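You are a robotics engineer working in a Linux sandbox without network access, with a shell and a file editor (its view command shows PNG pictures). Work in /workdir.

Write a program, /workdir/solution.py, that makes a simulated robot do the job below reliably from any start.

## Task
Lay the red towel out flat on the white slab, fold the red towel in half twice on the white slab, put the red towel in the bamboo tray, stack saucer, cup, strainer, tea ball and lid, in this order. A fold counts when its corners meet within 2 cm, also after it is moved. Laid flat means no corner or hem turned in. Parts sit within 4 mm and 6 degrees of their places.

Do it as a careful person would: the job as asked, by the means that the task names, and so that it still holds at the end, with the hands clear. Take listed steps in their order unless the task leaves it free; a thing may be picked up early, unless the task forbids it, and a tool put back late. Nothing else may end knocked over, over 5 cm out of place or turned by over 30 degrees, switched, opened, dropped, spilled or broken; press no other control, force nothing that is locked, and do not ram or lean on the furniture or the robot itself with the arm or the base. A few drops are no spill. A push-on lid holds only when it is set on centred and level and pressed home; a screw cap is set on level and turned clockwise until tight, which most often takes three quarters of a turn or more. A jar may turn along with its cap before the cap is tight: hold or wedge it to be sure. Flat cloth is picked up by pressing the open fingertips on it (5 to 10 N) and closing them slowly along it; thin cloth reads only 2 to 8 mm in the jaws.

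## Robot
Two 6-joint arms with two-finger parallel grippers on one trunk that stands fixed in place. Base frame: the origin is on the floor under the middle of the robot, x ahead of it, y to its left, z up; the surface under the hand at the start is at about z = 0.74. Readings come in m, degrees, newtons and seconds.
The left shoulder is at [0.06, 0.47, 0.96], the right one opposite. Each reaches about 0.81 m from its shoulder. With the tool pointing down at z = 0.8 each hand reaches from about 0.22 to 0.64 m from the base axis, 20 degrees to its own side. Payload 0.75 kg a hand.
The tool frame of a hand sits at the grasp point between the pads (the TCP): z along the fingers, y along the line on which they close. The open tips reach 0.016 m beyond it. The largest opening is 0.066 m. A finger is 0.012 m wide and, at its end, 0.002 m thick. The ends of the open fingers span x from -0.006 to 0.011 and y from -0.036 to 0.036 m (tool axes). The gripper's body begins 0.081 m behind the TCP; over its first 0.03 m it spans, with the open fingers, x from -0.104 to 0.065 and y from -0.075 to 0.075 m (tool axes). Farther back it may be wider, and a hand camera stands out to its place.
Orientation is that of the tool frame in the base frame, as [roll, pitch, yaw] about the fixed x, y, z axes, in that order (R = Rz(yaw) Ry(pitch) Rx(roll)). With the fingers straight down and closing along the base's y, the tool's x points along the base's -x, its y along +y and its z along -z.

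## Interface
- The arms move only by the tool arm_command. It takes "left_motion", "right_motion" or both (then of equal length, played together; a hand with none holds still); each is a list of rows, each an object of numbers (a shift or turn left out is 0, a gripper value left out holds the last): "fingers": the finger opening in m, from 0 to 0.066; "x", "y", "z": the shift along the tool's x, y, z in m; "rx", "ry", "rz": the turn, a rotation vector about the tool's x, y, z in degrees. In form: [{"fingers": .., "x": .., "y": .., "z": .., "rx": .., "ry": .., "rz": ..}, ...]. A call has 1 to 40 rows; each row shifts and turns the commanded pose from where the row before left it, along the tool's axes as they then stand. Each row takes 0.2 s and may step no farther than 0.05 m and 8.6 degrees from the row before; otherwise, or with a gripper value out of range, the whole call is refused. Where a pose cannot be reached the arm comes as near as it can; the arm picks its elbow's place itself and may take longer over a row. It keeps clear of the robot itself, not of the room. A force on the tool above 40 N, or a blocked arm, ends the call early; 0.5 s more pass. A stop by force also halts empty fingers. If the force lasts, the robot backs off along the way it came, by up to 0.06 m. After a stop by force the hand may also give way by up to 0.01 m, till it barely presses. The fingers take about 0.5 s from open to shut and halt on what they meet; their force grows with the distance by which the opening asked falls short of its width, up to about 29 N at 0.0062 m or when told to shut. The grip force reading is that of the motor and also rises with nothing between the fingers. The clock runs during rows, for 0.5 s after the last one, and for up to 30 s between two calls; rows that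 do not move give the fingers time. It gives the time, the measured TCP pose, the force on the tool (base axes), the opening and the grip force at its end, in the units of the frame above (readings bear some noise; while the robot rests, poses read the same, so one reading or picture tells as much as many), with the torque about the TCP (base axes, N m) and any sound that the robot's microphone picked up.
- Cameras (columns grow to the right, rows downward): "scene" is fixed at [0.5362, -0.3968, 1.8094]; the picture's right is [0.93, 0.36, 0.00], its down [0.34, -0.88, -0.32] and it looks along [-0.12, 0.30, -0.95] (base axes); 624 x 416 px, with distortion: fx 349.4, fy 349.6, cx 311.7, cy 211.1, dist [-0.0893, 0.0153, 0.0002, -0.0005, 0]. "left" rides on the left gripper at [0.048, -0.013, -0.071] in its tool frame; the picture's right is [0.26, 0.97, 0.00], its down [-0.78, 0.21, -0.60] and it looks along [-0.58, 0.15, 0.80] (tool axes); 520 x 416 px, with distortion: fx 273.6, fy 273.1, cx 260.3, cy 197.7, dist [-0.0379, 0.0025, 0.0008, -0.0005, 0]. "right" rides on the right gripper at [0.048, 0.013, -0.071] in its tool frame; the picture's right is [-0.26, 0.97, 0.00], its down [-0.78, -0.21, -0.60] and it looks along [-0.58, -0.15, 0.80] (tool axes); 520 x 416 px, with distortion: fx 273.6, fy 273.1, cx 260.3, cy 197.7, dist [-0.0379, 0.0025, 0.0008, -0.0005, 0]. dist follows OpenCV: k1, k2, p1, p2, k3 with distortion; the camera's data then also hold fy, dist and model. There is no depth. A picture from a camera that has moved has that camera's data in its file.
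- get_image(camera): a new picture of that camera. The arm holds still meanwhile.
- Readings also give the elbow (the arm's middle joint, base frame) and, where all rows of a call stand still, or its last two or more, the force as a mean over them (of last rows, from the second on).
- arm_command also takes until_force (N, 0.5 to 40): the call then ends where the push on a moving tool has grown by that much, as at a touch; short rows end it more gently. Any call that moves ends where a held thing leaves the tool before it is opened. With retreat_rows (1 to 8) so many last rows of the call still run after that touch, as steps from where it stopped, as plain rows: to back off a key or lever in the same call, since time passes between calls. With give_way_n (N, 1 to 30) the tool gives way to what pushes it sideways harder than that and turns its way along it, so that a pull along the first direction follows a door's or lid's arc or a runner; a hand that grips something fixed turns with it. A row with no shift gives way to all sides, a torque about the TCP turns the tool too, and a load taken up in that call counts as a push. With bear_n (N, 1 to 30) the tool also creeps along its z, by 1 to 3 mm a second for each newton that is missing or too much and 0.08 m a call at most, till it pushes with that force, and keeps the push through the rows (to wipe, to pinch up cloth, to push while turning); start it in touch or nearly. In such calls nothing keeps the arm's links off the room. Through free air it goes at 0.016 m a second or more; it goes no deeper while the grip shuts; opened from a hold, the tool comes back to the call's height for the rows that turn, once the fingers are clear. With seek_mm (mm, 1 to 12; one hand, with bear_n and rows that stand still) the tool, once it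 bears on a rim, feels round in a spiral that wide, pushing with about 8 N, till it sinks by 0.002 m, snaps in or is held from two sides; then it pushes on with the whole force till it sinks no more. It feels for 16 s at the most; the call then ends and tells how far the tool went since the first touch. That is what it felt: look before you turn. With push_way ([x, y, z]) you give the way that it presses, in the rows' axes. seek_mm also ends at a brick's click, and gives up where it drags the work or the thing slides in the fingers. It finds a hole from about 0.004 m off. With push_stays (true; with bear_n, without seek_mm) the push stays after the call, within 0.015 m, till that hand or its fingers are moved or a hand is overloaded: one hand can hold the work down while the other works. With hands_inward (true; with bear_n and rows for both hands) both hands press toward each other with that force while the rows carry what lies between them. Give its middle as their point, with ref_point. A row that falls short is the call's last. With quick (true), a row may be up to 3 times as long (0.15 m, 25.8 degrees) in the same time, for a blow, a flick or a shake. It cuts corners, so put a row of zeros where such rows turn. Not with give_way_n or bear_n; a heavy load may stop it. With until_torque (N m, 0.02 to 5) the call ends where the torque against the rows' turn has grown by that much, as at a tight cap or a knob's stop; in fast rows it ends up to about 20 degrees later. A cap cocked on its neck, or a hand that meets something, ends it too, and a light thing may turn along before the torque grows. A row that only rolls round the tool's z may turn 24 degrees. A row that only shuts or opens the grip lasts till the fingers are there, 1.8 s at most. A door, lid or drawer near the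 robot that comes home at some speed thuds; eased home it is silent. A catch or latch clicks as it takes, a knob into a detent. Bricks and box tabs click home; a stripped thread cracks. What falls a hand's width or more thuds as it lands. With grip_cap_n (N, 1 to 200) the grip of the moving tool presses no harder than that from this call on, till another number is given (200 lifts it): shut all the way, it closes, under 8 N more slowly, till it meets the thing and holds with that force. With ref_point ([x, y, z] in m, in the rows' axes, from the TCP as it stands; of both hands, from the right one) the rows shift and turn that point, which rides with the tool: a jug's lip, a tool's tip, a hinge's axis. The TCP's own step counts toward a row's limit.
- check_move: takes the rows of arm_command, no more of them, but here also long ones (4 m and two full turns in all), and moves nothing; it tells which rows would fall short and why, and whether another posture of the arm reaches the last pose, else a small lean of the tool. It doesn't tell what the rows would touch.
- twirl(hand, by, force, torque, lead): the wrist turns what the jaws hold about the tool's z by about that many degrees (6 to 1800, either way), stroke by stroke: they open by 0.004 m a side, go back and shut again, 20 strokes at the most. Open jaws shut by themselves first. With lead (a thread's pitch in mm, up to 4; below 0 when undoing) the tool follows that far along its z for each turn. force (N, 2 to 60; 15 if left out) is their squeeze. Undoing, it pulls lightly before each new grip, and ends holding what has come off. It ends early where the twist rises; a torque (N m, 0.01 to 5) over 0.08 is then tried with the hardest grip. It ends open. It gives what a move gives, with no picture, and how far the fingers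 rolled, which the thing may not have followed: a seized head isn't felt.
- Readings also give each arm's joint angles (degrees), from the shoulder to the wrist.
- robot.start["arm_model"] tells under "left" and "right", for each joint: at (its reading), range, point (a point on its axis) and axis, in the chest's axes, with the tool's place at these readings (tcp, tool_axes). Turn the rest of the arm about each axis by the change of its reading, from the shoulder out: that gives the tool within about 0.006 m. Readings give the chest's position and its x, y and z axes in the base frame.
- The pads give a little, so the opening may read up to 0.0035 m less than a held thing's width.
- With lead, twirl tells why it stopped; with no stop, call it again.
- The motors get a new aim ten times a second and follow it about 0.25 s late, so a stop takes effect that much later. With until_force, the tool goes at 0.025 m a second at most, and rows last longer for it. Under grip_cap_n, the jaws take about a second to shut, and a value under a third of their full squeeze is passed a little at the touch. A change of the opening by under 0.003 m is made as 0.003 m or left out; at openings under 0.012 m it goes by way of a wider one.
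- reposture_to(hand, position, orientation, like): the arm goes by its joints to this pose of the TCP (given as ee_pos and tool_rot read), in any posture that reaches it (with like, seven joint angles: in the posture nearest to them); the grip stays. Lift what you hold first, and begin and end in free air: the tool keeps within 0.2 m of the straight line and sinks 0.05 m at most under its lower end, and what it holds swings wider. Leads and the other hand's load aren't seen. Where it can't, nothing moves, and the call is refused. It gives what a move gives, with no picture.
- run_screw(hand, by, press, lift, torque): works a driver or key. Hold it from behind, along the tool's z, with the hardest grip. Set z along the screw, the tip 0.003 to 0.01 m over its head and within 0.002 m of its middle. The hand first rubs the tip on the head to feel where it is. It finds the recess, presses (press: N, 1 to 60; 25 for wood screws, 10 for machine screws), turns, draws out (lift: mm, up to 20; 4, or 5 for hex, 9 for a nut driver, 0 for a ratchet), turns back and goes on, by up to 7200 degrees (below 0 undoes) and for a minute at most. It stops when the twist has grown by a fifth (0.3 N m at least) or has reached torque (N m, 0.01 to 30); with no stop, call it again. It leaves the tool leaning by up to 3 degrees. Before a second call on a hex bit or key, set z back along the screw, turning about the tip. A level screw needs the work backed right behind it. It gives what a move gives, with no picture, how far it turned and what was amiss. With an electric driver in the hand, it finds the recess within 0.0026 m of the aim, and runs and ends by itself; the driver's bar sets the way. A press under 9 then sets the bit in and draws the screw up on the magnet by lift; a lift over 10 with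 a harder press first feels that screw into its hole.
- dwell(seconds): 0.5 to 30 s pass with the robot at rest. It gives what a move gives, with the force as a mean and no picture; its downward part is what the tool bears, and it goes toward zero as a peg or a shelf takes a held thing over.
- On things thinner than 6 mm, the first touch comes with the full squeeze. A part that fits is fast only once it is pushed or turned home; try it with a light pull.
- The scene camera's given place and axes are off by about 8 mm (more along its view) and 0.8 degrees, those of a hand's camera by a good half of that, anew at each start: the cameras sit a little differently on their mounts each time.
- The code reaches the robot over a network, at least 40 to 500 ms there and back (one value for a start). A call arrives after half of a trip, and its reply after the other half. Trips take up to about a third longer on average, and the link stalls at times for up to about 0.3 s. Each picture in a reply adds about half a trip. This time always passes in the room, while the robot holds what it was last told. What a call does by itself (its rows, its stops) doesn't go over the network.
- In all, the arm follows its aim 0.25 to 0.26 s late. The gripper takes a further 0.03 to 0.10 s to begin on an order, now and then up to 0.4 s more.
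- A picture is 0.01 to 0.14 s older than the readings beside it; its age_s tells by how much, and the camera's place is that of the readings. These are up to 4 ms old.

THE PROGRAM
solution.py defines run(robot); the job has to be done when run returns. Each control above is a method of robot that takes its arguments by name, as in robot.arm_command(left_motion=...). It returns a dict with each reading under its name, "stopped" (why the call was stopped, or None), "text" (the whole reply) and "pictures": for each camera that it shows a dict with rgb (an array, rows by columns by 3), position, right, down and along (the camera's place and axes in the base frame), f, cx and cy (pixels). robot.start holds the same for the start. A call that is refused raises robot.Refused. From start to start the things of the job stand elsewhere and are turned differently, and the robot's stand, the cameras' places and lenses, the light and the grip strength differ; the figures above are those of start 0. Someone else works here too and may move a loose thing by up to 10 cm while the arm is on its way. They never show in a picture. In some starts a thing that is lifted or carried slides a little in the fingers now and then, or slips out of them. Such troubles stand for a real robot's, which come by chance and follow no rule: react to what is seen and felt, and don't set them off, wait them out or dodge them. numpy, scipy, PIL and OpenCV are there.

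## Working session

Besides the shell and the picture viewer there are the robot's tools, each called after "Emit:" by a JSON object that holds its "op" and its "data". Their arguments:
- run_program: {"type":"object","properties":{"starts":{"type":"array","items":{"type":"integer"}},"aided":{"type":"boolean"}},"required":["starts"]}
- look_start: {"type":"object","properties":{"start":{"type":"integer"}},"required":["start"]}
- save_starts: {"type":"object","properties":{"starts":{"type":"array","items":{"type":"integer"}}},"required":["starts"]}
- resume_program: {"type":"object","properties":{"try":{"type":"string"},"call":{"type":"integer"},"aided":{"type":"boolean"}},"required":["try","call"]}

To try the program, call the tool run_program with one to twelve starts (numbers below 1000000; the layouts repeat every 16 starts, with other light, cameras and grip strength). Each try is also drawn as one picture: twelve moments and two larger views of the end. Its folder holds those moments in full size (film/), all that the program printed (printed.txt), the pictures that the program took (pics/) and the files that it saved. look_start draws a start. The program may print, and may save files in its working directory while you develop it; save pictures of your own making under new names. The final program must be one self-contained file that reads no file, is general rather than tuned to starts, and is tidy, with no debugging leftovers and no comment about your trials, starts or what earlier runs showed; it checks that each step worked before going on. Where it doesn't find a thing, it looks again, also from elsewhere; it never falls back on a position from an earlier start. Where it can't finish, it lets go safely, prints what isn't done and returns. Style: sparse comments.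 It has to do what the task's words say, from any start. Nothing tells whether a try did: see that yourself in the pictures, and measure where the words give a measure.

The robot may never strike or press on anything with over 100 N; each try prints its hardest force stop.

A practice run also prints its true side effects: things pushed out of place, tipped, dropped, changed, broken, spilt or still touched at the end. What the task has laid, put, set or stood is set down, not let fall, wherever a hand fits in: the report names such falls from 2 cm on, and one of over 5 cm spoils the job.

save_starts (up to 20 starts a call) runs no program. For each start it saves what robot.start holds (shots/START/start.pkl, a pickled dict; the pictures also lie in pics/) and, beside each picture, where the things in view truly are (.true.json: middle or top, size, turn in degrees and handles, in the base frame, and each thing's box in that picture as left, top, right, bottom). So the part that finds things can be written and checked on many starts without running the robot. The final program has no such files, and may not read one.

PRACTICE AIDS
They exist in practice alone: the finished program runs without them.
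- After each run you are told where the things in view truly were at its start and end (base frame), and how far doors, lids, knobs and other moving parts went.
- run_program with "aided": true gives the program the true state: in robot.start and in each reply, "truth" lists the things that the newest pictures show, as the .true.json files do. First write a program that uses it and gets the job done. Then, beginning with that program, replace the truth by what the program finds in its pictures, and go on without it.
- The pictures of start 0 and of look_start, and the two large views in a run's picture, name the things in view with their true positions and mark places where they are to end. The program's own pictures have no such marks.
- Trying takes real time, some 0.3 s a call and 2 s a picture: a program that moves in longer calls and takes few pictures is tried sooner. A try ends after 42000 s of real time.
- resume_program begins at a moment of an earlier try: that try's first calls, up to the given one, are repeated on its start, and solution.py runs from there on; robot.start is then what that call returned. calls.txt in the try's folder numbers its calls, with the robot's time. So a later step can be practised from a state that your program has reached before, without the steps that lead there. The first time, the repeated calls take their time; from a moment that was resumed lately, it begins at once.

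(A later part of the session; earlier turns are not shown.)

Emit:
{"op": "run_program", "data": {"starts": [224,225,226,227,228,229,230,231,232,233,234,235]}}

```text
start 224: the program ran to its end; ended at 855 s after 486 calls; force stops 0; side effects: none; picture: runs/204_start224/film.png
truly, at the start (base frame, m): red towel middle [0.526, 0.111, 0.76], its own corners [[0.582, 0.207, 0.742], [0.473, 0.121, 0.741], [0.503, -0.007, 0.741], [0.597, 0.148, 0.744]], 25% lying open; white slab top [0.448, -0.02, 0.74], turned -90.0 degrees; towel tray top [0.464, -0.36, 0.746], turned -104.0 degrees; green saucer middle [0.318, 0.258, 0.757], turned -25.0 degrees; green tea cup middle [0.421, 0.372, 0.783], turned -90.0 degrees; tea strainer middle [0.634, 0.316, 0.761], turned 72.0 degrees; pressed tea ball middle [0.535, 0.277, 0.762], turned -91.0 degrees; green cup lid middle [0.309, 0.372, 0.766], turned 86.0 degrees; tea board middle [0.423, 0.325, 0.747], turned -90.0 degrees
truly, at the end (base frame, m): red towel middle [0.455, -0.37, 0.749], its own corners [[0.379, -0.286, 0.753], [0.376, -0.288, 0.753], [0.384, -0.286, 0.747], [0.388, -0.285, 0.753]], 26% lying open; white slab top [0.448, -0.02, 0.74], turned -90.0 degrees; towel tray top [0.47, -0.366, 0.746], turned -106.0 degrees; green saucer middle [0.318, 0.258, 0.757], turned -25.0 degrees; green tea cup middle [0.317, 0.258, 0.788], turned -113.0 degrees; green cup lid middle [0.315, 0.259, 0.833], turned 68.0 degrees; tea board middle [0.423, 0.325, 0.747], turned -90.0 degrees; bamboo tray middle [0.47, -0.366, 0.751], turned -106.0 degrees

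start 225: the program ran to its end; ended at 1662 s after 831 calls; force stops 0; side effects: none; picture: runs/204_start225/film.png
truly, at the start (base frame, m): red towel middle [0.51, 0.071, 0.762], its own corners [[0.546, 0.179, 0.742], [0.462, 0.062, 0.741], [0.536, -0.044, 0.741], [0.604, 0.168, 0.741]], 24% lying open; white slab top [0.448, -0.02, 0.74], turned -90.0 degrees; towel tray top [0.408, -0.34, 0.746], turned -89.0 degrees; green saucer middle [0.306, 0.364, 0.757], turned -4.0 degrees; green tea cup middle [0.402, 0.37, 0.783], turned -92.0 degrees; tea strainer middle [0.427, 0.254, 0.771], turned -108.0 degrees; pressed tea ball middle [0.512, 0.27, 0.762], turned -94.0 degrees; green cup lid middle [0.548, 0.386, 0.766], turned 112.0 degrees; tea board middle [0.402, 0.323, 0.747], turned -92.0 degrees; bamboo tray middle [0.408, -0.34, 0.751], turned -89.0 degrees
truly, at the end (base frame, m): red towel middle [0.391, -0.339, 0.75], its own corners [[0.299, -0.268, 0.75], [0.295, -0.278, 0.752], [0.308, -0.265, 0.757], [0.304, -0.269, 0.747]], 27% lying open; white slab top [0.448, -0.02, 0.74], turned -90.0 degrees; towel tray top [0.415, -0.344, 0.746], turned -92.0 degrees; green saucer middle [0.306, 0.364, 0.757], turned -4.0 degrees; green tea cup middle [0.306, 0.364, 0.788], turned -99.0 degrees; tea strainer middle [0.307, 0.365, 0.802], turned -100.0 degrees; green cup lid middle [0.308, 0.365, 0.833], turned 109.0 degrees; tea board middle [0.402, 0.323, 0.747], turned -92.0 degrees; bamboo tray middle [0.415, -0.344, 0.751], turned -92.0 degrees

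start 226: the program ran to its end; ended at 949 s after 477 calls; force stops 1, the hardest at 43 N; side effects: none; picture: runs/204_start226/film.png
truly, at the start (base frame, m): red towel middle [0.595, 0.174, 0.762], its own corners [[0.614, 0.284, 0.742], [0.545, 0.157, 0.741], [0.584, 0.044, 0.741], [0.68, 0.236, 0.741]], 23% lying open; white slab top [0.448, 0.03, 0.74], turned -90.0 degrees; towel tray top [0.466, -0.365, 0.746], turned -78.0 degrees; green saucer middle [0.314, 0.348, 0.757], turned -168.0 degrees; green tea cup middle [0.676, 0.348, 0.773], turned 108.0 degrees; tea strainer middle [0.435, 0.305, 0.771], turned 163.0 degrees; pressed tea ball middle [0.535, 0.327, 0.762], turned -91.0 degrees; green cup lid middle [0.483, 0.446, 0.766], turned 3.0 degrees; tea board middle [0.423, 0.375, 0.747], turned -90.0 degrees; bamboo tray middle [0.466, -0.365, 0.751], turned -78.0 degrees
truly, at the end (base frame, m): red towel middle [0.46, -0.377, 0.75], its own corners [[0.359, -0.328, 0.747], [0.364, -0.33, 0.76], [0.357, -0.329, 0.758], [0.354, -0.329, 0.748]], 26% lying open; white slab top [0.448, 0.03, 0.74], turned -90.0 degrees; towel tray top [0.471, -0.367, 0.746], turned -81.0 degrees; green saucer middle [0.314, 0.348, 0.757], turned -168.0 degrees; green tea cup middle [0.316, 0.348, 0.788], turned 92.0 degrees; tea strainer middle [0.315, 0.349, 0.802], turned 161.0 degrees; green cup lid middle [0.316, 0.349, 0.833], turned -16.0 degrees; tea board middle [0.423, 0.375, 0.747], turned -90.0 degrees; bamboo tray middle [0.471, -0.367, 0.751], turned -81.0 degrees

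start 227: the program ran to its end; ended at 3209 s after 1483 calls; force stops 0; side effects: none; picture: runs/204_start227/film.png
truly, at the start (base frame, m): red towel middle [0.507, 0.098, 0.762], its own corners [[0.529, 0.206, 0.741], [0.463, 0.086, 0.741], [0.537, -0.018, 0.741], [0.594, 0.16, 0.741]], 22% lying open; white slab top [0.448, -0.02, 0.74], turned -90.0 degrees; towel tray top [0.44, -0.411, 0.746], turned -95.0 degrees; green saucer middle [0.344, 0.3, 0.757], turned -163.0 degrees; green tea cup middle [0.472, 0.353, 0.783], turned -87.0 degrees; tea strainer middle [0.499, 0.272, 0.771], turned 15.0 degrees; pressed tea ball middle [0.591, 0.264, 0.762], turned -89.0 degrees; green cup lid middle [0.711, 0.282, 0.756], turned -15.0 degrees; tea board middle [0.476, 0.307, 0.747], turned -87.0 degrees
truly, at the end (base frame, m): red towel middle [0.426, -0.414, 0.749], its own corners [[0.335, -0.341, 0.748], [0.337, -0.346, 0.748], [0.341, -0.344, 0.747], [0.347, -0.34, 0.75]], 27% lying open; white slab top [0.448, -0.02, 0.74], turned -90.0 degrees; towel tray top [0.447, -0.413, 0.746], turned -97.0 degrees; green saucer middle [0.344, 0.3, 0.757], turned -163.0 degrees; green tea cup middle [0.346, 0.297, 0.788], turned -103.0 degrees; green cup lid middle [0.347, 0.296, 0.833], turned 1.0 degrees; bamboo tray middle [0.447, -0.413, 0.751], turned -97.0 degrees; tea board middle [0.476, 0.307, 0.747], turned -87.0 degrees

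start 228: the program ran to its end; ended at 938 s after 434 calls; force stops 0; side effects: none; picture: runs/204_start228/film.png
truly, at the start (base frame, m): red towel middle [0.569, 0.129, 0.764], its own corners [[0.626, 0.22, 0.741], [0.519, 0.126, 0.741], [0.514, 0.022, 0.741], [0.688, 0.154, 0.741]], 22% lying open; white slab top [0.448, 0.03, 0.74], turned -90.0 degrees; towel tray top [0.438, -0.257, 0.746], turned -76.0 degrees; green saucer middle [0.302, 0.361, 0.757], turned 94.0 degrees; green tea cup middle [0.408, 0.405, 0.783], turned -88.0 degrees; tea strainer middle [0.439, 0.311, 0.771], turned -88.0 degrees; pressed tea ball middle [0.526, 0.315, 0.762], turned -89.0 degrees; green cup lid middle [0.678, 0.369, 0.756], turned -109.0 degrees; bamboo tray middle [0.438, -0.257, 0.751], turned -76.0 degrees; tea board middle [0.412, 0.358, 0.747], turned -88.0 degrees
truly, at the end (base frame, m): red towel middle [0.416, -0.267, 0.75], its own corners [[0.307, -0.226, 0.749], [0.309, -0.225, 0.751], [0.313, -0.225, 0.76], [0.315, -0.225, 0.747]], 27% lying open; white slab top [0.448, 0.03, 0.74], turned -90.0 degrees; towel tray top [0.44, -0.266, 0.746], turned -78.0 degrees; green saucer middle [0.303, 0.36, 0.757], turned 94.0 degrees; green tea cup middle [0.304, 0.359, 0.788], turned -98.0 degrees; green cup lid middle [0.303, 0.36, 0.833], turned -129.0 degrees; tea board middle [0.412, 0.358, 0.747], turned -88.0 degrees; bamboo tray middle [0.44, -0.266, 0.751], turned -78.0 degrees

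start 229: the program ran to its end; ended at 3117 s after 1587 calls; force stops 0; side effects: none; picture: runs/204_start229/film.png
truly, at the start (base frame, m): red towel middle [0.585, 0.047, 0.761], its own corners [[0.565, 0.156, 0.741], [0.541, 0.019, 0.742], [0.63, -0.052, 0.741], [0.652, 0.103, 0.741]], 20% lying open; white slab top [0.498, -0.02, 0.74], turned -90.0 degrees; towel tray top [0.433, -0.326, 0.746], turned -94.0 degrees; green saucer middle [0.365, 0.244, 0.757], turned 48.0 degrees; green tea cup middle [0.519, 0.365, 0.783], turned -104.0 degrees; tea strainer middle [0.503, 0.241, 0.771], turned 36.0 degrees; pressed tea ball middle [0.596, 0.276, 0.762], turned -91.0 degrees; green cup lid middle [0.645, 0.346, 0.763], turned -104.0 degrees; bamboo tray middle [0.433, -0.326, 0.751], turned -94.0 degrees
truly, at the end (base frame, m): red towel middle [0.422, -0.318, 0.75], its own corners [[0.341, -0.234, 0.749], [0.339, -0.241, 0.758], [0.344, -0.24, 0.757], [0.344, -0.24, 0.747]], 26% lying open; white slab top [0.498, -0.02, 0.74], turned -90.0 degrees; towel tray top [0.437, -0.33, 0.746], turned -96.0 degrees; green saucer middle [0.365, 0.244, 0.757], turned 48.0 degrees; green tea cup middle [0.367, 0.243, 0.788], turned -126.0 degrees; tea strainer middle [0.367, 0.244, 0.802], turned 28.0 degrees; green cup lid middle [0.367, 0.245, 0.833], turned -130.0 degrees; bamboo tray middle [0.437, -0.33, 0.751], turned -96.0 degrees; tea board middle [0.484, 0.323, 0.747], turned -90.0 degrees

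start 230: the program ran to its end; ended at 2890 s after 1499 calls; force stops 0; side effects: none; picture: runs/204_start230/film.png
truly, at the start (base frame, m): red towel middle [0.565, 0.076, 0.762], its own corners [[0.61, 0.183, 0.741], [0.508, 0.082, 0.742], [0.561, -0.024, 0.741], [0.677, 0.101, 0.749]], 19% lying open; white slab top [0.498, -0.02, 0.74], turned -90.0 degrees; towel tray top [0.459, -0.415, 0.746], turned -82.0 degrees; green saucer middle [0.325, 0.243, 0.757], turned 113.0 degrees; green tea cup middle [0.451, 0.369, 0.783], turned -90.0 degrees; tea strainer middle [0.469, 0.25, 0.771], turned -160.0 degrees; pressed tea ball middle [0.565, 0.274, 0.762], turned -92.0 degrees; green cup lid middle [0.586, 0.393, 0.766], turned -164.0 degrees; tea board middle [0.453, 0.322, 0.747], turned -90.0 degrees
truly, at the end (base frame, m): red towel middle [0.449, -0.432, 0.75], its own corners [[0.35, -0.378, 0.747], [0.357, -0.379, 0.76], [0.345, -0.385, 0.757], [0.345, -0.381, 0.748]], 26% lying open; white slab top [0.498, -0.02, 0.74], turned -90.0 degrees; towel tray top [0.457, -0.415, 0.746], turned -85.0 degrees; green saucer middle [0.324, 0.245, 0.757], turned 112.0 degrees; green tea cup middle [0.324, 0.246, 0.788], turned -116.0 degrees; tea strainer middle [0.324, 0.245, 0.802], turned -175.0 degrees; green cup lid middle [0.325, 0.245, 0.833], turned 161.0 degrees; bamboo tray middle [0.457, -0.415, 0.751], turned -85.0 degrees; tea board middle [0.453, 0.322, 0.747], turned -90.0 degrees

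start 231: the program ran to its end; ended at 1193 s after 586 calls; force stops 0; side effects: tea cup broken; picture: runs/204_start231/film.png
truly, at the start (base frame, m): red towel middle [0.567, 0.102, 0.761], its own corners [[0.609, 0.216, 0.742], [0.519, 0.11, 0.741], [0.555, -0.01, 0.741], [0.668, 0.121, 0.741]], 25% lying open; white slab top [0.448, 0.03, 0.74], turned -90.0 degrees; towel tray top [0.386, -0.348, 0.746], turned -88.0 degrees; green saucer middle [0.681, 0.282, 0.747], turned -93.0 degrees; green tea cup middle [0.311, 0.442, 0.783], turned 166.0 degrees; tea strainer middle [0.433, 0.316, 0.771], turned 85.0 degrees; pressed tea ball middle [0.51, 0.318, 0.762], turned -92.0 degrees; green cup lid middle [0.565, 0.407, 0.762], turned -7.0 degrees; tea board middle [0.399, 0.367, 0.747], turned -91.0 degrees; bamboo tray middle [0.386, -0.348, 0.751], turned -88.0 degrees
truly, at the end (base frame, m): red towel middle [0.37, -0.358, 0.749], its own corners [[0.274, -0.3, 0.754], [0.273, -0.298, 0.753], [0.277, -0.293, 0.747], [0.279, -0.298, 0.754]], 27% lying open; white slab top [0.448, 0.03, 0.74], turned -90.0 degrees; towel tray top [0.394, -0.35, 0.746], turned -90.0 degrees; green saucer middle [0.681, 0.282, 0.747], turned -93.0 degrees; tea strainer middle [0.433, 0.316, 0.771], turned 85.0 degrees; pressed tea ball middle [0.51, 0.318, 0.762], turned -92.0 degrees; green cup lid middle [0.565, 0.407, 0.762], turned -7.0 degrees; tea board middle [0.399, 0.367, 0.747], turned -91.0 degrees; bamboo tray middle [0.394, -0.35, 0.751], turned -90.0 degrees
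Not done: stacking the tea things (the cup was not found).

start 232: the program ran to its end; ended at 1455 s after 648 calls; force stops 0; side effects: none; picture: runs/204_start232/film.png
truly, at the start (base frame, m): red towel middle [0.578, 0.054, 0.761], its own corners [[0.61, 0.162, 0.741], [0.527, 0.043, 0.741], [0.551, -0.066, 0.741], [0.642, 0.111, 0.741]], 19% lying open; white slab top [0.498, -0.07, 0.74], turned -90.0 degrees; towel tray top [0.456, -0.425, 0.746], turned -86.0 degrees; green saucer middle [0.426, 0.22, 0.757], turned -86.0 degrees; green tea cup middle [0.51, 0.302, 0.783], turned -86.0 degrees; tea strainer middle [0.544, 0.209, 0.771], turned -86.0 degrees; pressed tea ball middle [0.631, 0.216, 0.762], turned -87.0 degrees; green cup lid middle [0.612, 0.305, 0.766], turned -86.0 degrees; bamboo tray middle [0.456, -0.425, 0.751], turned -86.0 degrees
truly, at the end (base frame, m): red towel middle [0.441, -0.423, 0.749], its own corners [[0.352, -0.356, 0.747], [0.353, -0.358, 0.758], [0.343, -0.359, 0.757], [0.346, -0.364, 0.747]], 26% lying open; white slab top [0.498, -0.07, 0.74], turned -90.0 degrees; towel tray top [0.461, -0.43, 0.746], turned -89.0 degrees; green saucer middle [0.426, 0.22, 0.757], turned -85.0 degrees; green tea cup middle [0.427, 0.219, 0.788], turned -98.0 degrees; tea strainer middle [0.426, 0.22, 0.802], turned -90.0 degrees; green cup lid middle [0.426, 0.219, 0.833], turned -102.0 degrees; bamboo tray middle [0.461, -0.43, 0.751], turned -89.0 degrees

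start 233: the program ran to its end; ended at 978 s after 482 calls; force stops 0; side effects: none; picture: runs/204_start233/film.png
truly, at the start (base frame, m): red towel middle [0.563, 0.052, 0.76], its own corners [[0.603, 0.163, 0.741], [0.512, 0.047, 0.741], [0.54, -0.07, 0.741], [0.663, 0.089, 0.741]], 22% lying open; white slab top [0.448, -0.02, 0.74], turned -90.0 degrees; towel tray top [0.435, -0.298, 0.746], turned -84.0 degrees; green saucer middle [0.303, 0.278, 0.757], turned -137.0 degrees; green tea cup middle [0.668, 0.216, 0.773], turned -141.0 degrees; tea strainer middle [0.464, 0.261, 0.771], turned 169.0 degrees; pressed tea ball middle [0.53, 0.27, 0.762], turned -87.0 degrees; green cup lid middle [0.551, 0.356, 0.766], turned -88.0 degrees; tea board middle [0.415, 0.309, 0.747], turned -86.0 degrees; bamboo tray middle [0.435, -0.298, 0.751], turned -84.0 degrees
truly, at the end (base frame, m): red towel middle [0.42, -0.311, 0.75], its own corners [[0.329, -0.246, 0.752], [0.333, -0.243, 0.747], [0.327, -0.245, 0.747], [0.327, -0.245, 0.749]], 27% lying open; white slab top [0.448, -0.02, 0.74], turned -90.0 degrees; towel tray top [0.432, -0.308, 0.746], turned -86.0 degrees; green saucer middle [0.304, 0.278, 0.757], turned -137.0 degrees; green tea cup middle [0.303, 0.278, 0.788], turned -128.0 degrees; tea strainer middle [0.304, 0.278, 0.802], turned 157.0 degrees; green cup lid middle [0.304, 0.278, 0.833], turned -115.0 degrees; tea board middle [0.415, 0.309, 0.747], turned -86.0 degrees; bamboo tray middle [0.432, -0.308, 0.751], turned -86.0 degrees

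start 234: the program ran to its end; ended at 1573 s after 772 calls; force stops 0; side effects: none; picture: runs/204_start234/film.png
truly, at the start (base frame, m): red towel middle [0.554, 0.105, 0.76], its own corners [[0.548, 0.225, 0.74], [0.489, 0.09, 0.741], [0.607, 0.009, 0.741], [0.583, 0.228, 0.741]], 27% lying open; white slab top [0.448, -0.02, 0.74], turned -90.0 degrees; towel tray top [0.421, -0.305, 0.746], turned -81.0 degrees; green saucer middle [0.315, 0.262, 0.758], turned -87.0 degrees; green tea cup middle [0.4, 0.342, 0.783], turned -87.0 degrees; tea strainer middle [0.49, 0.325, 0.772], turned -34.0 degrees; pressed tea ball middle [0.52, 0.254, 0.763], turned -97.0 degrees; green cup lid middle [0.747, 0.298, 0.756], turned -51.0 degrees; tea board middle [0.405, 0.295, 0.748], turned -87.0 degrees; bamboo tray middle [0.421, -0.305, 0.751], turned -81.0 degrees
truly, at the end (base frame, m): red towel middle [0.411, -0.309, 0.75], its own corners [[0.31, -0.247, 0.754], [0.312, -0.258, 0.752], [0.318, -0.254, 0.749], [0.314, -0.248, 0.76]], 27% lying open; white slab top [0.448, -0.02, 0.74], turned -90.0 degrees; towel tray top [0.424, -0.309, 0.746], turned -83.0 degrees; green saucer middle [0.261, 0.245, 0.757], turned -113.0 degrees; green tea cup middle [0.26, 0.245, 0.788], turned -127.0 degrees; tea strainer middle [0.26, 0.245, 0.802], turned -70.0 degrees; green cup lid middle [0.26, 0.246, 0.833], turned -66.0 degrees; bamboo tray middle [0.424, -0.309, 0.751], turned -83.0 degrees; tea board middle [0.358, 0.237, 0.747], turned -112.0 degrees

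start 235: the program ran to its end; ended at 1340 s after 711 calls; force stops 0; side effects: none; picture: runs/204_start235/film.png
truly, at the start (base frame, m): red towel middle [0.598, 0.093, 0.761], its own corners [[0.636, 0.204, 0.742], [0.543, 0.086, 0.741], [0.574, -0.04, 0.741], [0.655, 0.157, 0.741]], 24% lying open; white slab top [0.498, 0.03, 0.74], turned -90.0 degrees; towel tray top [0.462, -0.335, 0.746], turned -120.0 degrees; green saucer middle [0.381, 0.341, 0.757], turned -93.0 degrees; green tea cup middle [0.542, 0.432, 0.783], turned -154.0 degrees; tea strainer middle [0.497, 0.316, 0.771], turned -93.0 degrees; pressed tea ball middle [0.584, 0.312, 0.762], turned -94.0 degrees; green cup lid middle [0.676, 0.446, 0.756], turned -137.0 degrees; bamboo tray middle [0.462, -0.335, 0.751], turned -120.0 degrees
truly, at the end (base frame, m): red towel middle [0.451, -0.343, 0.749], its own corners [[0.404, -0.245, 0.747], [0.402, -0.241, 0.758], [0.396, -0.242, 0.752], [0.394, -0.245, 0.748]], 27% lying open; white slab top [0.498, 0.03, 0.74], turned -90.0 degrees; towel tray top [0.468, -0.341, 0.746], turned -122.0 degrees; green saucer middle [0.381, 0.341, 0.757], turned -93.0 degrees; green tea cup middle [0.382, 0.342, 0.788], turned -171.0 degrees; green cup lid middle [0.381, 0.34, 0.833], turned -157.0 degrees; bamboo tray middle [0.468, -0.341, 0.751], turned -122.0 degrees; tea board middle [0.474, 0.365, 0.747], turned -93.0 degrees
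```

```bash
cd /workdir && cat src/tea.py && ls runs/204_start231/pics | grep png | tail -42 | tr '\n' ' '; tail -62 runs/204_start231/calls.txt | cut -c1-150
```

```text
# ---------------------------------------------------------------- stacking the tea things

OVERVIEWS = [(0.25, 0.3, 0), (0.42, 0.24, 0), (0.4, 0.42, -30), (0.27, 0.16, 0), (0.5, 0.36, 0), (0.28, 0.44, 0)]
TEA_AREA = ((0.5, 0.3), 0.34)
STAND = (0.185, 0.095)      # front of the robot's platform, and its top over the table


def hide(view, points):
    pixels = view.pixels(points)
    pixels = pixels[pixels[:, 0] > -1e3]
    if len(pixels) > 2:
        cv2.fillConvexPoly(view.clear, cv2.convexHull(pixels.round().astype(np.int32)), 0)


def look_past(rig, h):
    """A view with the fingers masked as they stand, and with them what they hold, which is measured anew."""
    view = rig.look(h)
    tip, R = h.pose
    ends = np.array([[(x, y, z) for x in xs for y in (-0.001, thick)] for xs, thick, z in (((-0.007, 0.007), 0.003, 0.001), ((-0.028, 0.024), 0.034, -0.07))])
    view.clear[:] = 1
    for side in (-1, 1):
        hide(view, tip + (np.linspace(*ends, 15).reshape(-1, 3) + [0, h.gap / 2, 0]) * [1, side, 1] @ R.T)
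    if h.load:
        part, foot, axis = h.load[0], tip + R @ h.load[1], R @ h.load[2]
        if part is not BALL:
            fits = [fit_rings([view], part, foot, axis, *doubt) for doubt in ((0.004, 0.0015, 0.2), (0.01, 0.004, 8.0))]
            fit = fits[int(np.nan_to_num(fits[1][2]) > np.nan_to_num(fits[0][2]) + 0.15)]
            if np.linalg.norm(fit[0] - foot) > 0.0025 or fit is fits[1] or not fit[2] > 0.55: print('   in hand', ((fit[0] - foot) * 1000).round(1), np.degrees(fit[1] - axis).round(1), np.round([f[2] for f in fits], 2), h.gap, off_truth(rig, part, *fit[:2])) #D
            if fit[2] > 0.5:
                foot, axis = fit[:2]
                h.load = (part, R.T @ (foot - tip), R.T @ axis)
        hide(view, np.concatenate([foot + z * axis + (part.radius + 0.001) * ROUND @ upright(axis).T for z in (0, part.rings[0, 1])]))
    return view


def room(rig, h, tip, R, gap, but):
    """Least distance from the hand in this pose to the tea things, the table and the robot's platform."""
    centres, radii = h.balls(tip, R, gap)
    gaps = [np.hypot(np.maximum(centres[:, 0] - STAND[0], 0), np.maximum(centres[:, 2] - rig.table - STAND[1], 0)) - radii,
            (centres[:, 2] - radii - rig.table - BOARD_TOP)[radii > 0.012]]
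    for part in PARTS:
        if part.foot is not None and part not in but:
            aside = np.linalg.norm(centres[:, :2] - part.foot[:2], axis=1) - part.radius
            gaps.append(np.hypot(np.maximum(aside, 0), np.maximum(centres[:, 2] - part.foot[2] - part.height, 0)) - radii)
    return float(np.concatenate(gaps).min())


def under(part):
    return [part] + (under(part.base) if part.base else [])


def seat_of(part):
    return at(part.base.foot, SAUCER.foot[2] + sum(p.seat for p in under(part)))


def gripping(part, foot, axis, yaw, tilt):
    R = upright(axis) @ tool(yaw, tilt)
    return foot + part.grip[1] * axis + (part.grip[2] + part.deeper) * R[:, 2], R


def opening(part):
    return min(OPEN, part.grip[0] + 0.02)


def plan_grip(rig, h, part):
    """Yaw and tilt of the grip, and the yaw at the stack, that leave the most room and are nearest to upright."""
    def best_yaw(foot, axis, tilt, but):
        ways = []
        for off in range(-90, 91, 15):
            tip, R = gripping(part, foot, axis, h.bearing(foot) + off, tilt)
            poses = [tip, tip + 0.03 * UP + 0.02 * R[:, 0], tip + 0.06 * UP]
            if all(h.reaches(p, R, 1.5) for p in poses):
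                free = min(room(rig, h, p, R, opening(part), but) for p in poses)
                ways.append((min(free, 0.012) + min(free, 0.002) * 4 - 4e-5 * abs(off), h.bearing(foot) + off))
        return max(ways, default=(-1, 0))

    plans = []
    for tilt in range(-9, 50, 3):
        (a, yaw), (b, yaw_there) = best_yaw(part.foot, part.axis, tilt, under(part) if stacked(part, 0.03) else [part]), best_yaw(seat_of(part), UP, tilt, under(part))
        plans.append((a + b - 2e-4 * abs(tilt), yaw, tilt, yaw_there))
    if max(plans)[0] < 0:
        raise Trouble(f'the {part.name} cannot be gripped where it is')
    return max(plans)[1:]


def stacked(part, within):
    return part.base is not None and part.base.foot is not None and dist(part.foot, part.base.foot) < within


def seated(part, within):
    return stacked(part, within) and part.axis[2] > np.cos(np.radians(5)) and abs(part.foot[2] - seat_of(part)[2]) < 0.0035


def has(h, part):
    return -0.0055 < h.gap - part.grip[0] < 0.0025


def move(rig, h, path, **options):
    """Raises Slip if the hand loses its load on the way."""
    for _ in range(2):
        played = rig.go({h: path}, **options)
        if h.load and not has(h, h.load[0]):
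            raise Slip
        if played or not h.load:
            break
        path = path[-2:]


def travel(rig, h, tip, R):
    """Up, across over the tea things, and down. A load stays as low as it can."""
    now, R_now = h.goal
    gap, floor, clearance = (None, 0.015, np.linalg.norm(h.load[1]) + 0.02) if h.load else (OPEN, 0.08, 0.03)
    passed = [p for p in PARTS if p.foot is not None and min(dist(p.foot, q) for q in np.linspace(now, tip, 20)) < p.radius + 0.065]
    height = max([p.foot[2] + p.height for p in passed] + [rig.table + floor]) + clearance
    if dist(now, tip) < 0.04 and np.linalg.norm(turn_between(R_now, R)) < 0.3:
        move(rig, h, [(tip, R, gap)], step=0.02, rest=1)
    else:
        move(rig, h, [(at(now, max(now[2], height)), None, gap), (at(tip, max(tip[2], height)), R), (tip, R)], step=0.025, rest=1)


def others(part):
    return [(p.foot, p.radius) for p in PARTS if p.foot is not None and p is not part]


def likeliest(rig, views, part, centre, half, in_turn=True):
    """The part's foot: on the table or the board, clear of the others, or in its seat if that is ready."""
    found = [spot(views, part, centre, (rig.table, rig.table + BOARD_TOP), others(part), half)]
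    if in_turn and part.base:
        foot, score = spot(views, part, seat_of(part), [seat_of(part)[2]], (), 0.07)
        found += [(foot, score)] * (foot is not None and dist(foot, seat_of(part)) < 0.025)
    if in_turn: print('   spot', part.name, found) #D
    return max(found, key=lambda f: f[1])[0]


def search(rig, h, parts, views=3):
    """Finds these parts in pictures from above, and gives the pictures."""
    seen = []
    for x, y, yaw in OVERVIEWS[:views]:
        travel(rig, h, np.array([x, y, rig.table + 0.3]), tool(yaw))
        seen.append(look_past(rig, h))
    for part in parts:
        part.foot, part.axis = None, UP
    for part in sorted(parts, key=[SAUCER, CUP, LID, STRAINER, BALL].index):
        part.foot = likeliest(rig, seen, part, *TEA_AREA, len(parts) == 1)
    return seen


def inspect(rig, h, part, R=None):
    """A close look at the part where it was last seen. Gives the view if it is there, and updates its pose."""
    for again in range(2):
        inside = part is BALL and stacked(part, 0.02)
        top = part.foot + (STRAINER.height if inside else part.height) * UP
        R = h.lean(top + 0.05 * UP) if R is None else R
        if h.load:
            tip = top + R @ [0.025, 0.08, -0.12]
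        else:
            tip = top + R @ ([0.03, 0, -0.12] if part is SAUCER else [0, 0, -0.085] if inside else [0.012, 0, -0.07])
        travel(rig, h, at(tip, max(tip[2], rig.table + 0.18 * bool(h.load))), R)
        view = look_past(rig, h)
        if inside:
            part.foot = ball_in(view, seat_of(part))
            if part.foot is not None: print('   ball', ((part.foot - seat_of(part)) * 1000).round(1), off_truth(rig, part, part.foot, UP)) #D
            return None if part.foot is None else view
        levels = [seat_of(part)[2]] if stacked(part, 0.012) else sorted([rig.table, rig.table + BOARD_TOP], key=lambda z: abs(z - part.foot[2]))
        if part is BALL:
            levels = [rig.table + BOARD_TOP * on_board(view, part.foot)]
        foot, axis, support = measure([view], part, part.foot, levels[:1] if h.load and not again else levels)
        if not support > 0.75 or stacked(part, 0.02): print('   see', part.name, foot, 'tilt %.0f support %.2f' % (np.degrees(np.arccos(axis[2])), support), off_truth(rig, part, foot, axis)) #D
        unmoved = h.load and dist(foot, part.foot) < 0.003
        if support > (0.45 if unmoved or part is CUP and stacked(part, 0.012) else 0.58):
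            if not unmoved:
                part.foot, part.axis = foot, axis
            return view
        guess = likeliest(rig, [view], part, part.foot, 0.15)
        if guess is None or dist(guess, part.foot) < 0.005:
            return None
        part.foot, part.axis = guess, UP


def locate(rig, h, part, R=None):
    for views in (0, 3, 6, 3, 6):
        seen = views and search(rig, h, [part], views)
        view = part.foot is not None and inspect(rig, h, part, R)
        if seen and not view and part in BODIES and not part.placed:
            view = stand_up(rig, h, part, seen) and inspect(rig, h, part)
        if view:
            return view
    raise Trouble(f'the {part.name} was not found')


def pick(rig, h, part):
    """Grips and lifts the part, and gives the yaw for the hand at the stack; None if it has to be tried again."""
    yaw, tilt, yaw_there = plan_grip(rig, h, part)
    tip, R = gripping(part, part.foot, part.axis, yaw, tilt)
    wide = part.grip[0] > 0.05
    back = 0.02 * wide * unit(R[:, 0] - R[:, 0] @ part.axis * part.axis)
    travel(rig, h, tip + back + (part.height - part.grip[1] + part.grip[2] + 0.02) * part.axis, R)
    foot, _, support = fit_rings([look_past(rig, h)], part, part.foot, part.axis, 0.006, 0.0004, 0.4)
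    if not support > 0.5:
        print('   above', ((foot - part.foot) * 1000).round(1), round(support, 2)) #D
        return None
    tip = gripping(part, foot, part.axis, yaw, tilt)[0]
    rig.go({h: [(None, None, opening(part)), (tip + back, R)]}, step=0.008)
    if wide:
        rig.settle([h], 0.001, 4, 0.002)
        rig.go({h: (tip, R)}, step=0.006)
    rig.settle([h], 0.0015, 5, 0.001 if part is BALL else 0.002)
    rig.settle([h], 0.0022, 8, 0.0016 if part is BALL else 0.0025)
    return yaw_there if lift(rig, h, part, foot) else None


def lift(rig, h, part, foot):
    """Closes the fingers and, if they have the part, lifts it."""
    e = h.tip - h.goal[0] #D
    rig.fingers([h], 0, grip_cap_n=part.grip[3])
    print('   at grip', (e * 1000).round(1), 'gap', h.gap, rig.last[h.name + '_grip_force']) #D
    if not has(h, part):
        part.deeper = 0.0
        rig.fingers([h], opening(part))
        rig.go({h: (h.goal[0] + 0.05 * UP,)}, step=0.012)
        return False
    tip, R = h.pose
    pad = R.T @ (foot + part.grip[1] * part.axis - tip) * [1, 0, 1]
    h.load = (part, pad - part.grip[1] * R.T @ part.axis, R.T @ part.axis)
    part.home = foot
    move(rig, h, [(h.goal[0] + 0.03 * UP,)], step=0.01)
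    part.foot = None
    return True


def holding(h, target, yaw):
    """The pose that holds the load level with its foot at target."""
    level = upright(h.goal[1] @ h.load[2]).T @ h.goal[1]
    R = about_z(np.radians(yaw + 90 - heading(level[:, 1]))) @ level
    return target - R @ h.load[1], R


def place(rig, h, yaw, bias):
    """Lets the held part go just over its seat."""
    part = h.load[0]
    base, mouth = part.base, part.base.height - part.seat

    def over(height):
        drift = 0.001 * direction(yaw + 90) * (part is BALL)
        return holding(h, seat_of(part) + bias - drift + height * UP, yaw)

    for k in range(4):
        known = base.foot
        from_afar = k or part is not CUP and dist(h.tip, known) > 0.015
        if from_afar:
            locate(rig, h, base, over(0)[1])
        if dist(base.foot, known) > 0.003:
            print('   base moved', ((base.foot - known) * 1000).round(1)) #D
            yaw = yaw + h.bearing(base.foot) - h.bearing(known)
            for p in under(base)[1:]:
                p.foot = p.foot + at(base.foot - known, 0)
        travel(rig, h, *over(mouth + 0.012))
        foot, _, support = fit_rings([look_past(rig, h)], SAUCER, SAUCER.foot, UP, 0.004, 0.0004, 0.4)
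        if part is BALL: b = truth(rig, 'pressed tea ball', rig.seen); c = truth(rig, 'tea strainer', rig.seen); print('   held', b and ((mine(rig, b['centre']) - h.tip) @ h.pose[1] * 1000).round(1), b and b['tilt'], h.gap) #D
        print('   low', ((foot - SAUCER.foot) * 1000).round(1), round(support, 2)) #D
        if support > 0.6 and dist(foot, SAUCER.foot) < 0.0025 or from_afar and not support < 0.15:
            break
        move(rig, h, [(h.goal[0] + 0.04 * UP,)])
    move(rig, h, [over(mouth + 0.004)], step=0.006)
    rig.settle([h], 0.001, 5, 0.002)
    tip, R = over(0.004 if part is LID else 0.003)
    rim = seat_of(part)[2] + mouth
    tip[2] = {BALL: rim - 0.0125 + 0.012 * abs(R[2, 0]), STRAINER: rim + 0.002 + 0.006 * abs(R[2, 0])}.get(part, tip[2])
    move(rig, h, [(tip, R)], step=0.006)
    rig.settle([h], 0.0008 if part is CUP else 0.0012, 8, 0.002)
    rig.settle([h], 0.002, 6, 0.003)
    print('   down', ((h.tip - over(0)[0]) * 1000).round(1), h.force) #D
    rig.fingers([h], min(OPEN, part.grip[0] + (0.0025 if part is BALL else 0.012)))
    if part is BALL:
        rig.fingers([h], 0.02)
    h.load, part.foot, part.axis = None, seat_of(part), UP
    rig.go({h: (tip + 0.04 * UP,)}, step=0.008)


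def set_down(rig, h, site, off=0):
    part = h.load[0]
    travel(rig, h, *holding(h, site + 0.02 * UP, h.bearing(site) + off))
    move(rig, h, [holding(h, site + 0.001 * UP, h.bearing(site) + off)], step=0.006)
    rig.settle([h], 0.003, 4, 0.001)
    rig.fingers([h], min(part.grip[0] + 0.014, OPEN))
    h.load, part.foot, part.axis = None, site, UP
    rig.go({h: (h.goal[0] + 0.04 * UP,)}, step=0.01)


def see_lying(rig, h, part, guess):
    """Foot, axis and support of a part on its side near guess, from two close looks."""
    views = []
    for off in (-40, 40):
        R = h.lean(guess + 0.15 * UP, h.bearing(guess) + off)
        travel(rig, h, at(guess + R @ [0.03, 0, -0.12], rig.table + 0.17), R)
        views.append(look_past(rig, h))
    return max((fit_lying(views, part, at(guess, z)) for z in (rig.table, rig.table + BOARD_TOP)), key=lambda fit: fit[2])


def stand_up(rig, h, part, overviews):
    """If the part lies on its side, takes it by its rim and stands it on the slab."""
    like = LID if part is CUP else part
    guess = spot(overviews, like, TEA_AREA[0], [rig.table + 0.04 - like.rings[0, 1]], others(part), TEA_AREA[1])[0]
    if guess is None:
        return False
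    foot, axis, support = see_lying(rig, h, part, at(guess, rig.table))
    print('   lying', guess, foot, heading(axis), round(support, 2), off_truth(rig, part, foot, axis)) #D
    site, plans = np.array([0.36, rig.slab[1] + 0.12, rig.table]), []
    for tilt in (-60, -50, -40, -30, 30, 40, 50, 60):
        yaw = heading(axis) + 180 * (tilt < 0)
        turn = (yaw - h.bearing(foot) + 180) % 360 - 180
        for off in range(-90, 91, 30):
            poses = [gripping(part, foot, axis, yaw, tilt), gripping(part, site, UP, h.bearing(site) + off, tilt)]
            if abs(turn - off) < 90 and all(h.reaches(tip + z * UP, R, 2) for tip, R in poses for z in (0, 0.06)):
                free = min(room(rig, h, *pose, OPEN, [part]) for pose in poses)
                plans.append((min(free, 0.012) - 2e-5 * abs(turn - off) - 1e-4 * abs(abs(tilt) - 50), yaw, tilt, off))
    print('   plan', max(plans, default=None)) #D
    if support < 0.58 or max(plans, default=[-1])[0] < -0.004:
        return False
    _, yaw, tilt, off = max(plans)
    part.foot, part.axis = foot, axis
    tip, R = gripping(part, foot, axis, yaw, tilt)
    travel(rig, h, tip + 0.05 * UP, R)
    rig.settle([h], 0.0015, 3, 0.003)
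    rig.go({h: (tip, R)}, step=0.006)
    rig.settle([h], 0.002, 5)
    try:
        if lift(rig, h, part, foot):
            set_down(rig, h, site, off)
            return True
    except Slip:
        h.load = None
    return False


def stack(rig):
    h = rig.left
    if not CUP.placed:
        search(rig, h, PARTS)
        locate(rig, h, SAUCER)
    vacant = []
    for part in [p for p in PARTS[1:] if not p.placed]:
        print(part.name, rig.last['clock']) #D
        inward = at(SAUCER.foot - part.base.foot, 0)
        bias = unit(inward) * min(np.linalg.norm(inward), 0.001) * (part is STRAINER)
        for k in range(8):
            view = locate(rig, h, part)
            if part is CUP and stacked(CUP, 0.02):
                foot, _, support = fit_rings([view], SAUCER, SAUCER.foot, UP, 0.005, 0.0004, 0.4)
                SAUCER.foot = foot if support > 0.5 else SAUCER.foot
                print('   cup off', ((CUP.foot - SAUCER.foot) * 1000).round(1), round(support, 2)) #D
                bias = bias - 0.7 * at(CUP.foot - SAUCER.foot, 0) * seated(CUP, 0.004)
            if seated(part, {CUP: 0.0016 if k < 3 else 0.0033, BALL: 0.012}.get(part, 0.004)):
                part.placed = True
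                break
            vacant += [part.foot] * (part in (CUP, STRAINER))
            try:
                yaw = pick(rig, h, part)
                spots = [p for p in vacant if all(q.foot is None or dist(p, q.foot) > q.radius + 0.04 for q in PARTS)]
                if yaw is not None and part is BALL and spots:
                    vacant = []     # set down once, the ball rocks onto its flat side and later lands without a leap
                    set_down(rig, h, min(spots, key=lambda p: dist(p, h.shoulder)))
                    part.deeper = 0.003     # out of its holder, it can be taken farther into the fingers
                    rig.robot.dwell(seconds=20)
                elif yaw is not None:
                    place(rig, h, yaw, bias)
            except Slip:
                print('   SLIP', h.gap, h.tip) #D
                h.load, part.foot, part.axis = None, seat_of(part) if dist(h.tip, seat_of(part)) < 0.02 else None, UP
        else:
            raise Trouble(f'the {part.name} is not in its place')
540_left.png 542_left.png 547_left.png 549_left.png 551_left.png 553_left.png 555_left.png 557_left.png 560_left.png 562_left.png 564_left.png 566_left.png 568_left.png 570_left.png 572_left.png 574_left.png 576_left.png 578_left.png 580_left.png 582_left.png 584_left.png 586_left.png 588_left.png 591_left.png 593_left.png 595_left.png 597_left.png 599_left.png 601_left.png 603_left.png 605_left.png 607_left.png 609_left.png 611_left.png 613_left.png 615_left.png 617_left.png 619_left.png 622_left.png 624_left.png 626_left.png 628_left.png 525 1070.0 s get_image
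526 1073.6 s arm_command
527 1073.8 s get_image
528 1078.0 s arm_command
529 1078.2 s get_image
530 1083.9 s arm_command
531 1084.1 s get_image
532 1087.1 s arm_command
533 1087.3 s get_image
534 1090.3 s arm_command
535 1090.5 s get_image
536 1094.3 s arm_command
537 1094.5 s get_image
538 1098.5 s arm_command
539 1098.7 s get_image
540 1102.1 s arm_command
541 1102.3 s get_image
542 1107.6 s arm_command
543 1107.8 s get_image
544 1110.0 s arm_command
545 1110.2 s get_image
546 1113.9 s arm_command
547 1114.1 s get_image
548 1118.3 s arm_command
549 1118.5 s get_image
550 1124.1 s arm_command
551 1124.3 s get_image
552 1127.3 s arm_command
553 1127.5 s get_image
554 1130.5 s arm_command
555 1130.7 s get_image
556 1134.8 s arm_command
557 1135.0 s get_image
558 1137.3 s arm_command
559 1137.5 s get_image
560 1141.1 s arm_command
561 1141.3 s get_image
562 1145.5 s arm_command
563 1145.7 s get_image
564 1151.4 s arm_command
565 1151.6 s get_image
566 1154.6 s arm_command
567 1154.8 s get_image
568 1157.8 s arm_command
569 1158.0 s get_image
570 1161.8 s arm_command
571 1162.0 s get_image
572 1166.0 s arm_command
573 1166.2 s get_image
574 1169.6 s arm_command
575 1169.8 s get_image
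576 1175.1 s arm_command
577 1175.3 s get_image
578 1177.7 s arm_command
579 1177.9 s get_image
580 1181.7 s arm_command
581 1181.8 s get_image
582 1186.1 s arm_command
583 1186.2 s get_image
584 1188.7 s arm_command
585 1189.8 s arm_command
586 1193.3 s arm_command
```

View /workdir/runs/204_start231/film.png

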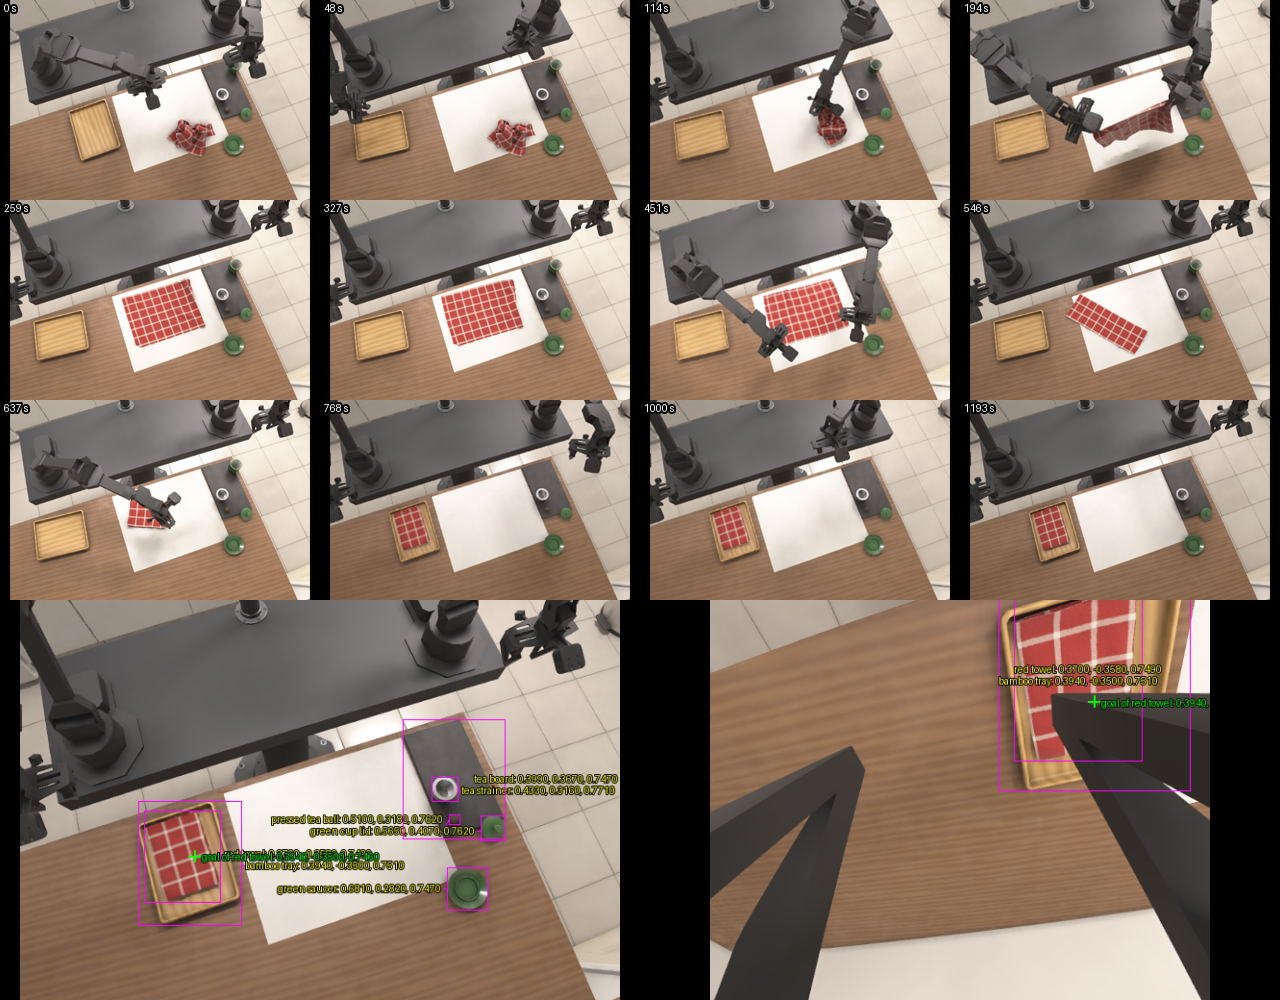

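Emit:
{"op": "save_starts", "data": {"starts": [224,225,226,227,228,229,230,231,232,233,234,235]}}

```text
shots/224: start.pkl, pics/000_scene.true.json, pics/000_right.true.json, pics/000_left.true.json
shots/225: start.pkl, pics/000_scene.true.json, pics/000_right.true.json, pics/000_left.true.json
shots/226: start.pkl, pics/000_scene.true.json, pics/000_right.true.json, pics/000_left.true.json
shots/227: start.pkl, pics/000_scene.true.json, pics/000_right.true.json, pics/000_left.true.json
shots/228: start.pkl, pics/000_scene.true.json, pics/000_right.true.json, pics/000_left.true.json
shots/229: start.pkl, pics/000_scene.true.json, pics/000_right.true.json, pics/000_left.true.json
shots/230: start.pkl, pics/000_scene.true.json, pics/000_right.true.json, pics/000_left.true.json
shots/231: start.pkl, pics/000_scene.true.json, pics/000_right.true.json, pics/000_left.true.json
shots/232: start.pkl, pics/000_scene.true.json, pics/000_right.true.json, pics/000_left.true.json
shots/233: start.pkl, pics/000_scene.true.json, pics/000_right.true.json, pics/000_left.true.json
shots/234: start.pkl, pics/000_scene.true.json, pics/000_right.true.json, pics/000_left.true.json
shots/235: start.pkl, pics/000_scene.true.json, pics/000_right.true.json, pics/000_left.true.json
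```

```bash
cd /workdir; awk '$2>705 && $2<790' runs/204_start231/calls.txt | tr '\n' ';'; ls runs/204_start231/pics | grep "left.png" | sed 's/_left.png//' | tr '\n' ' '; cat w6.py; grep -n "^SAUCER\|^CUP\|^STRAINER\|^BALL\|^LID\|^class Part" -A3 src/parts.py | head -50
```

```text
336 706.5 s arm_command;337 706.7 s get_image;338 713.2 s arm_command;339 713.4 s get_image;340 717.9 s arm_command;341 718.1 s get_image;342 721.0 s arm_command;343 721.2 s get_image;344 723.2 s arm_command;345 724.8 s arm_command;346 726.4 s arm_command;347 727.3 s arm_command;348 728.6 s arm_command;349 730.7 s arm_command;350 734.4 s arm_command;351 734.6 s get_image;352 737.6 s arm_command;353 737.8 s get_image;354 740.9 s arm_command;355 741.0 s get_image;356 745.1 s arm_command;357 745.3 s get_image;358 747.7 s arm_command;359 747.9 s get_image;360 751.5 s arm_command;361 751.6 s get_image;362 755.9 s arm_command;363 756.0 s get_image;364 761.7 s arm_command;365 761.9 s get_image;366 764.9 s arm_command;367 765.1 s get_image;368 768.1 s arm_command;369 768.3 s get_image;370 772.1 s arm_command;371 772.3 s get_image;372 776.3 s arm_command;373 776.5 s get_image;374 779.9 s arm_command;375 780.1 s get_image;376 785.4 s arm_command;377 785.5 s get_image;378 787.8 s arm_command;379 787.9 s get_image;000 004 008 011 015 018 022 043 064 105 178 214 217 228 231 241 245 253 256 265 268 277 280 368 370 372 374 376 378 387 389 391 393 395 397 399 401 403 406 408 410 412 414 416 418 420 422 424 426 429 431 433 435 437 439 441 443 445 447 450 452 454 456 461 463 465 467 469 471 473 476 478 480 482 484 486 488 490 492 494 496 498 500 503 505 507 509 511 513 515 517 519 521 523 525 527 530 532 534 536 538 540 542 547 549 551 553 555 557 560 562 564 566 568 570 572 574 576 578 580 582 584 586 588 591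 593 595 597 599 601 603 605 607 609 611 613 615 617 619 622 624 626 628 from ul import *
from multiprocessing import Pool
A=eval(sys.argv[2])
def one(s):
    r=Run('%ss%d'%(sys.argv[1],s)); x,y,z=A[s]; ns=sorted(r.files)[::-1]
    for n in ns[5:45]:
        if 'left' not in r.files[n]: break
        v=r.view(n); f=fit_rings([v],STRAINER,np.array([x,y,z-0.0527]),UP,0.008,0.0004,0.4)
        if f[2]>0.8 and dist(r.rig.left.tip-r.rig.left.pose[1]@[0,0,-0.085],f[0])<0.012:
            b=ball_in(v,f[0]+0.002*UP); t=Top(v,f[0]+0.0133*UP,0.04,0.0004); im=np.clip((t.rgb**0.6)*260,0,255).astype(np.uint8)[...,::-1].copy()
            if b is not None: cv2.circle(im,tuple(map(int,t.pixels(b))),32,(0,0,255),1)
            cv2.putText(im,str(s),(2,12),0,0.45,(255,0,0),1)
            return s,n,None if b is None else round(dist(b,f[0])*1000,1),im
    return s,None,None,np.zeros((200,200,3),np.uint8)
with Pool(2) as P: O=P.map(one,A)
print([o[:3] for o in O]); ims=[o[3] for o in O]
while len(ims)%6: ims.append(0*ims[0])
cv2.imwrite('v/m.png',np.vstack([np.hstack(ims[i:i+6]) for i in range(0,len(ims),6)]))
9:class Part:
10-    """A round thing. Its rings are (radius, height over the foot, thickness, side on which green lies: 1 inside, -1 outside, 0 any).
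11-
12-    grip is (width, height, how far the fingertips go past it, force); seat is the foot's height over that of the part it stands in."""
```

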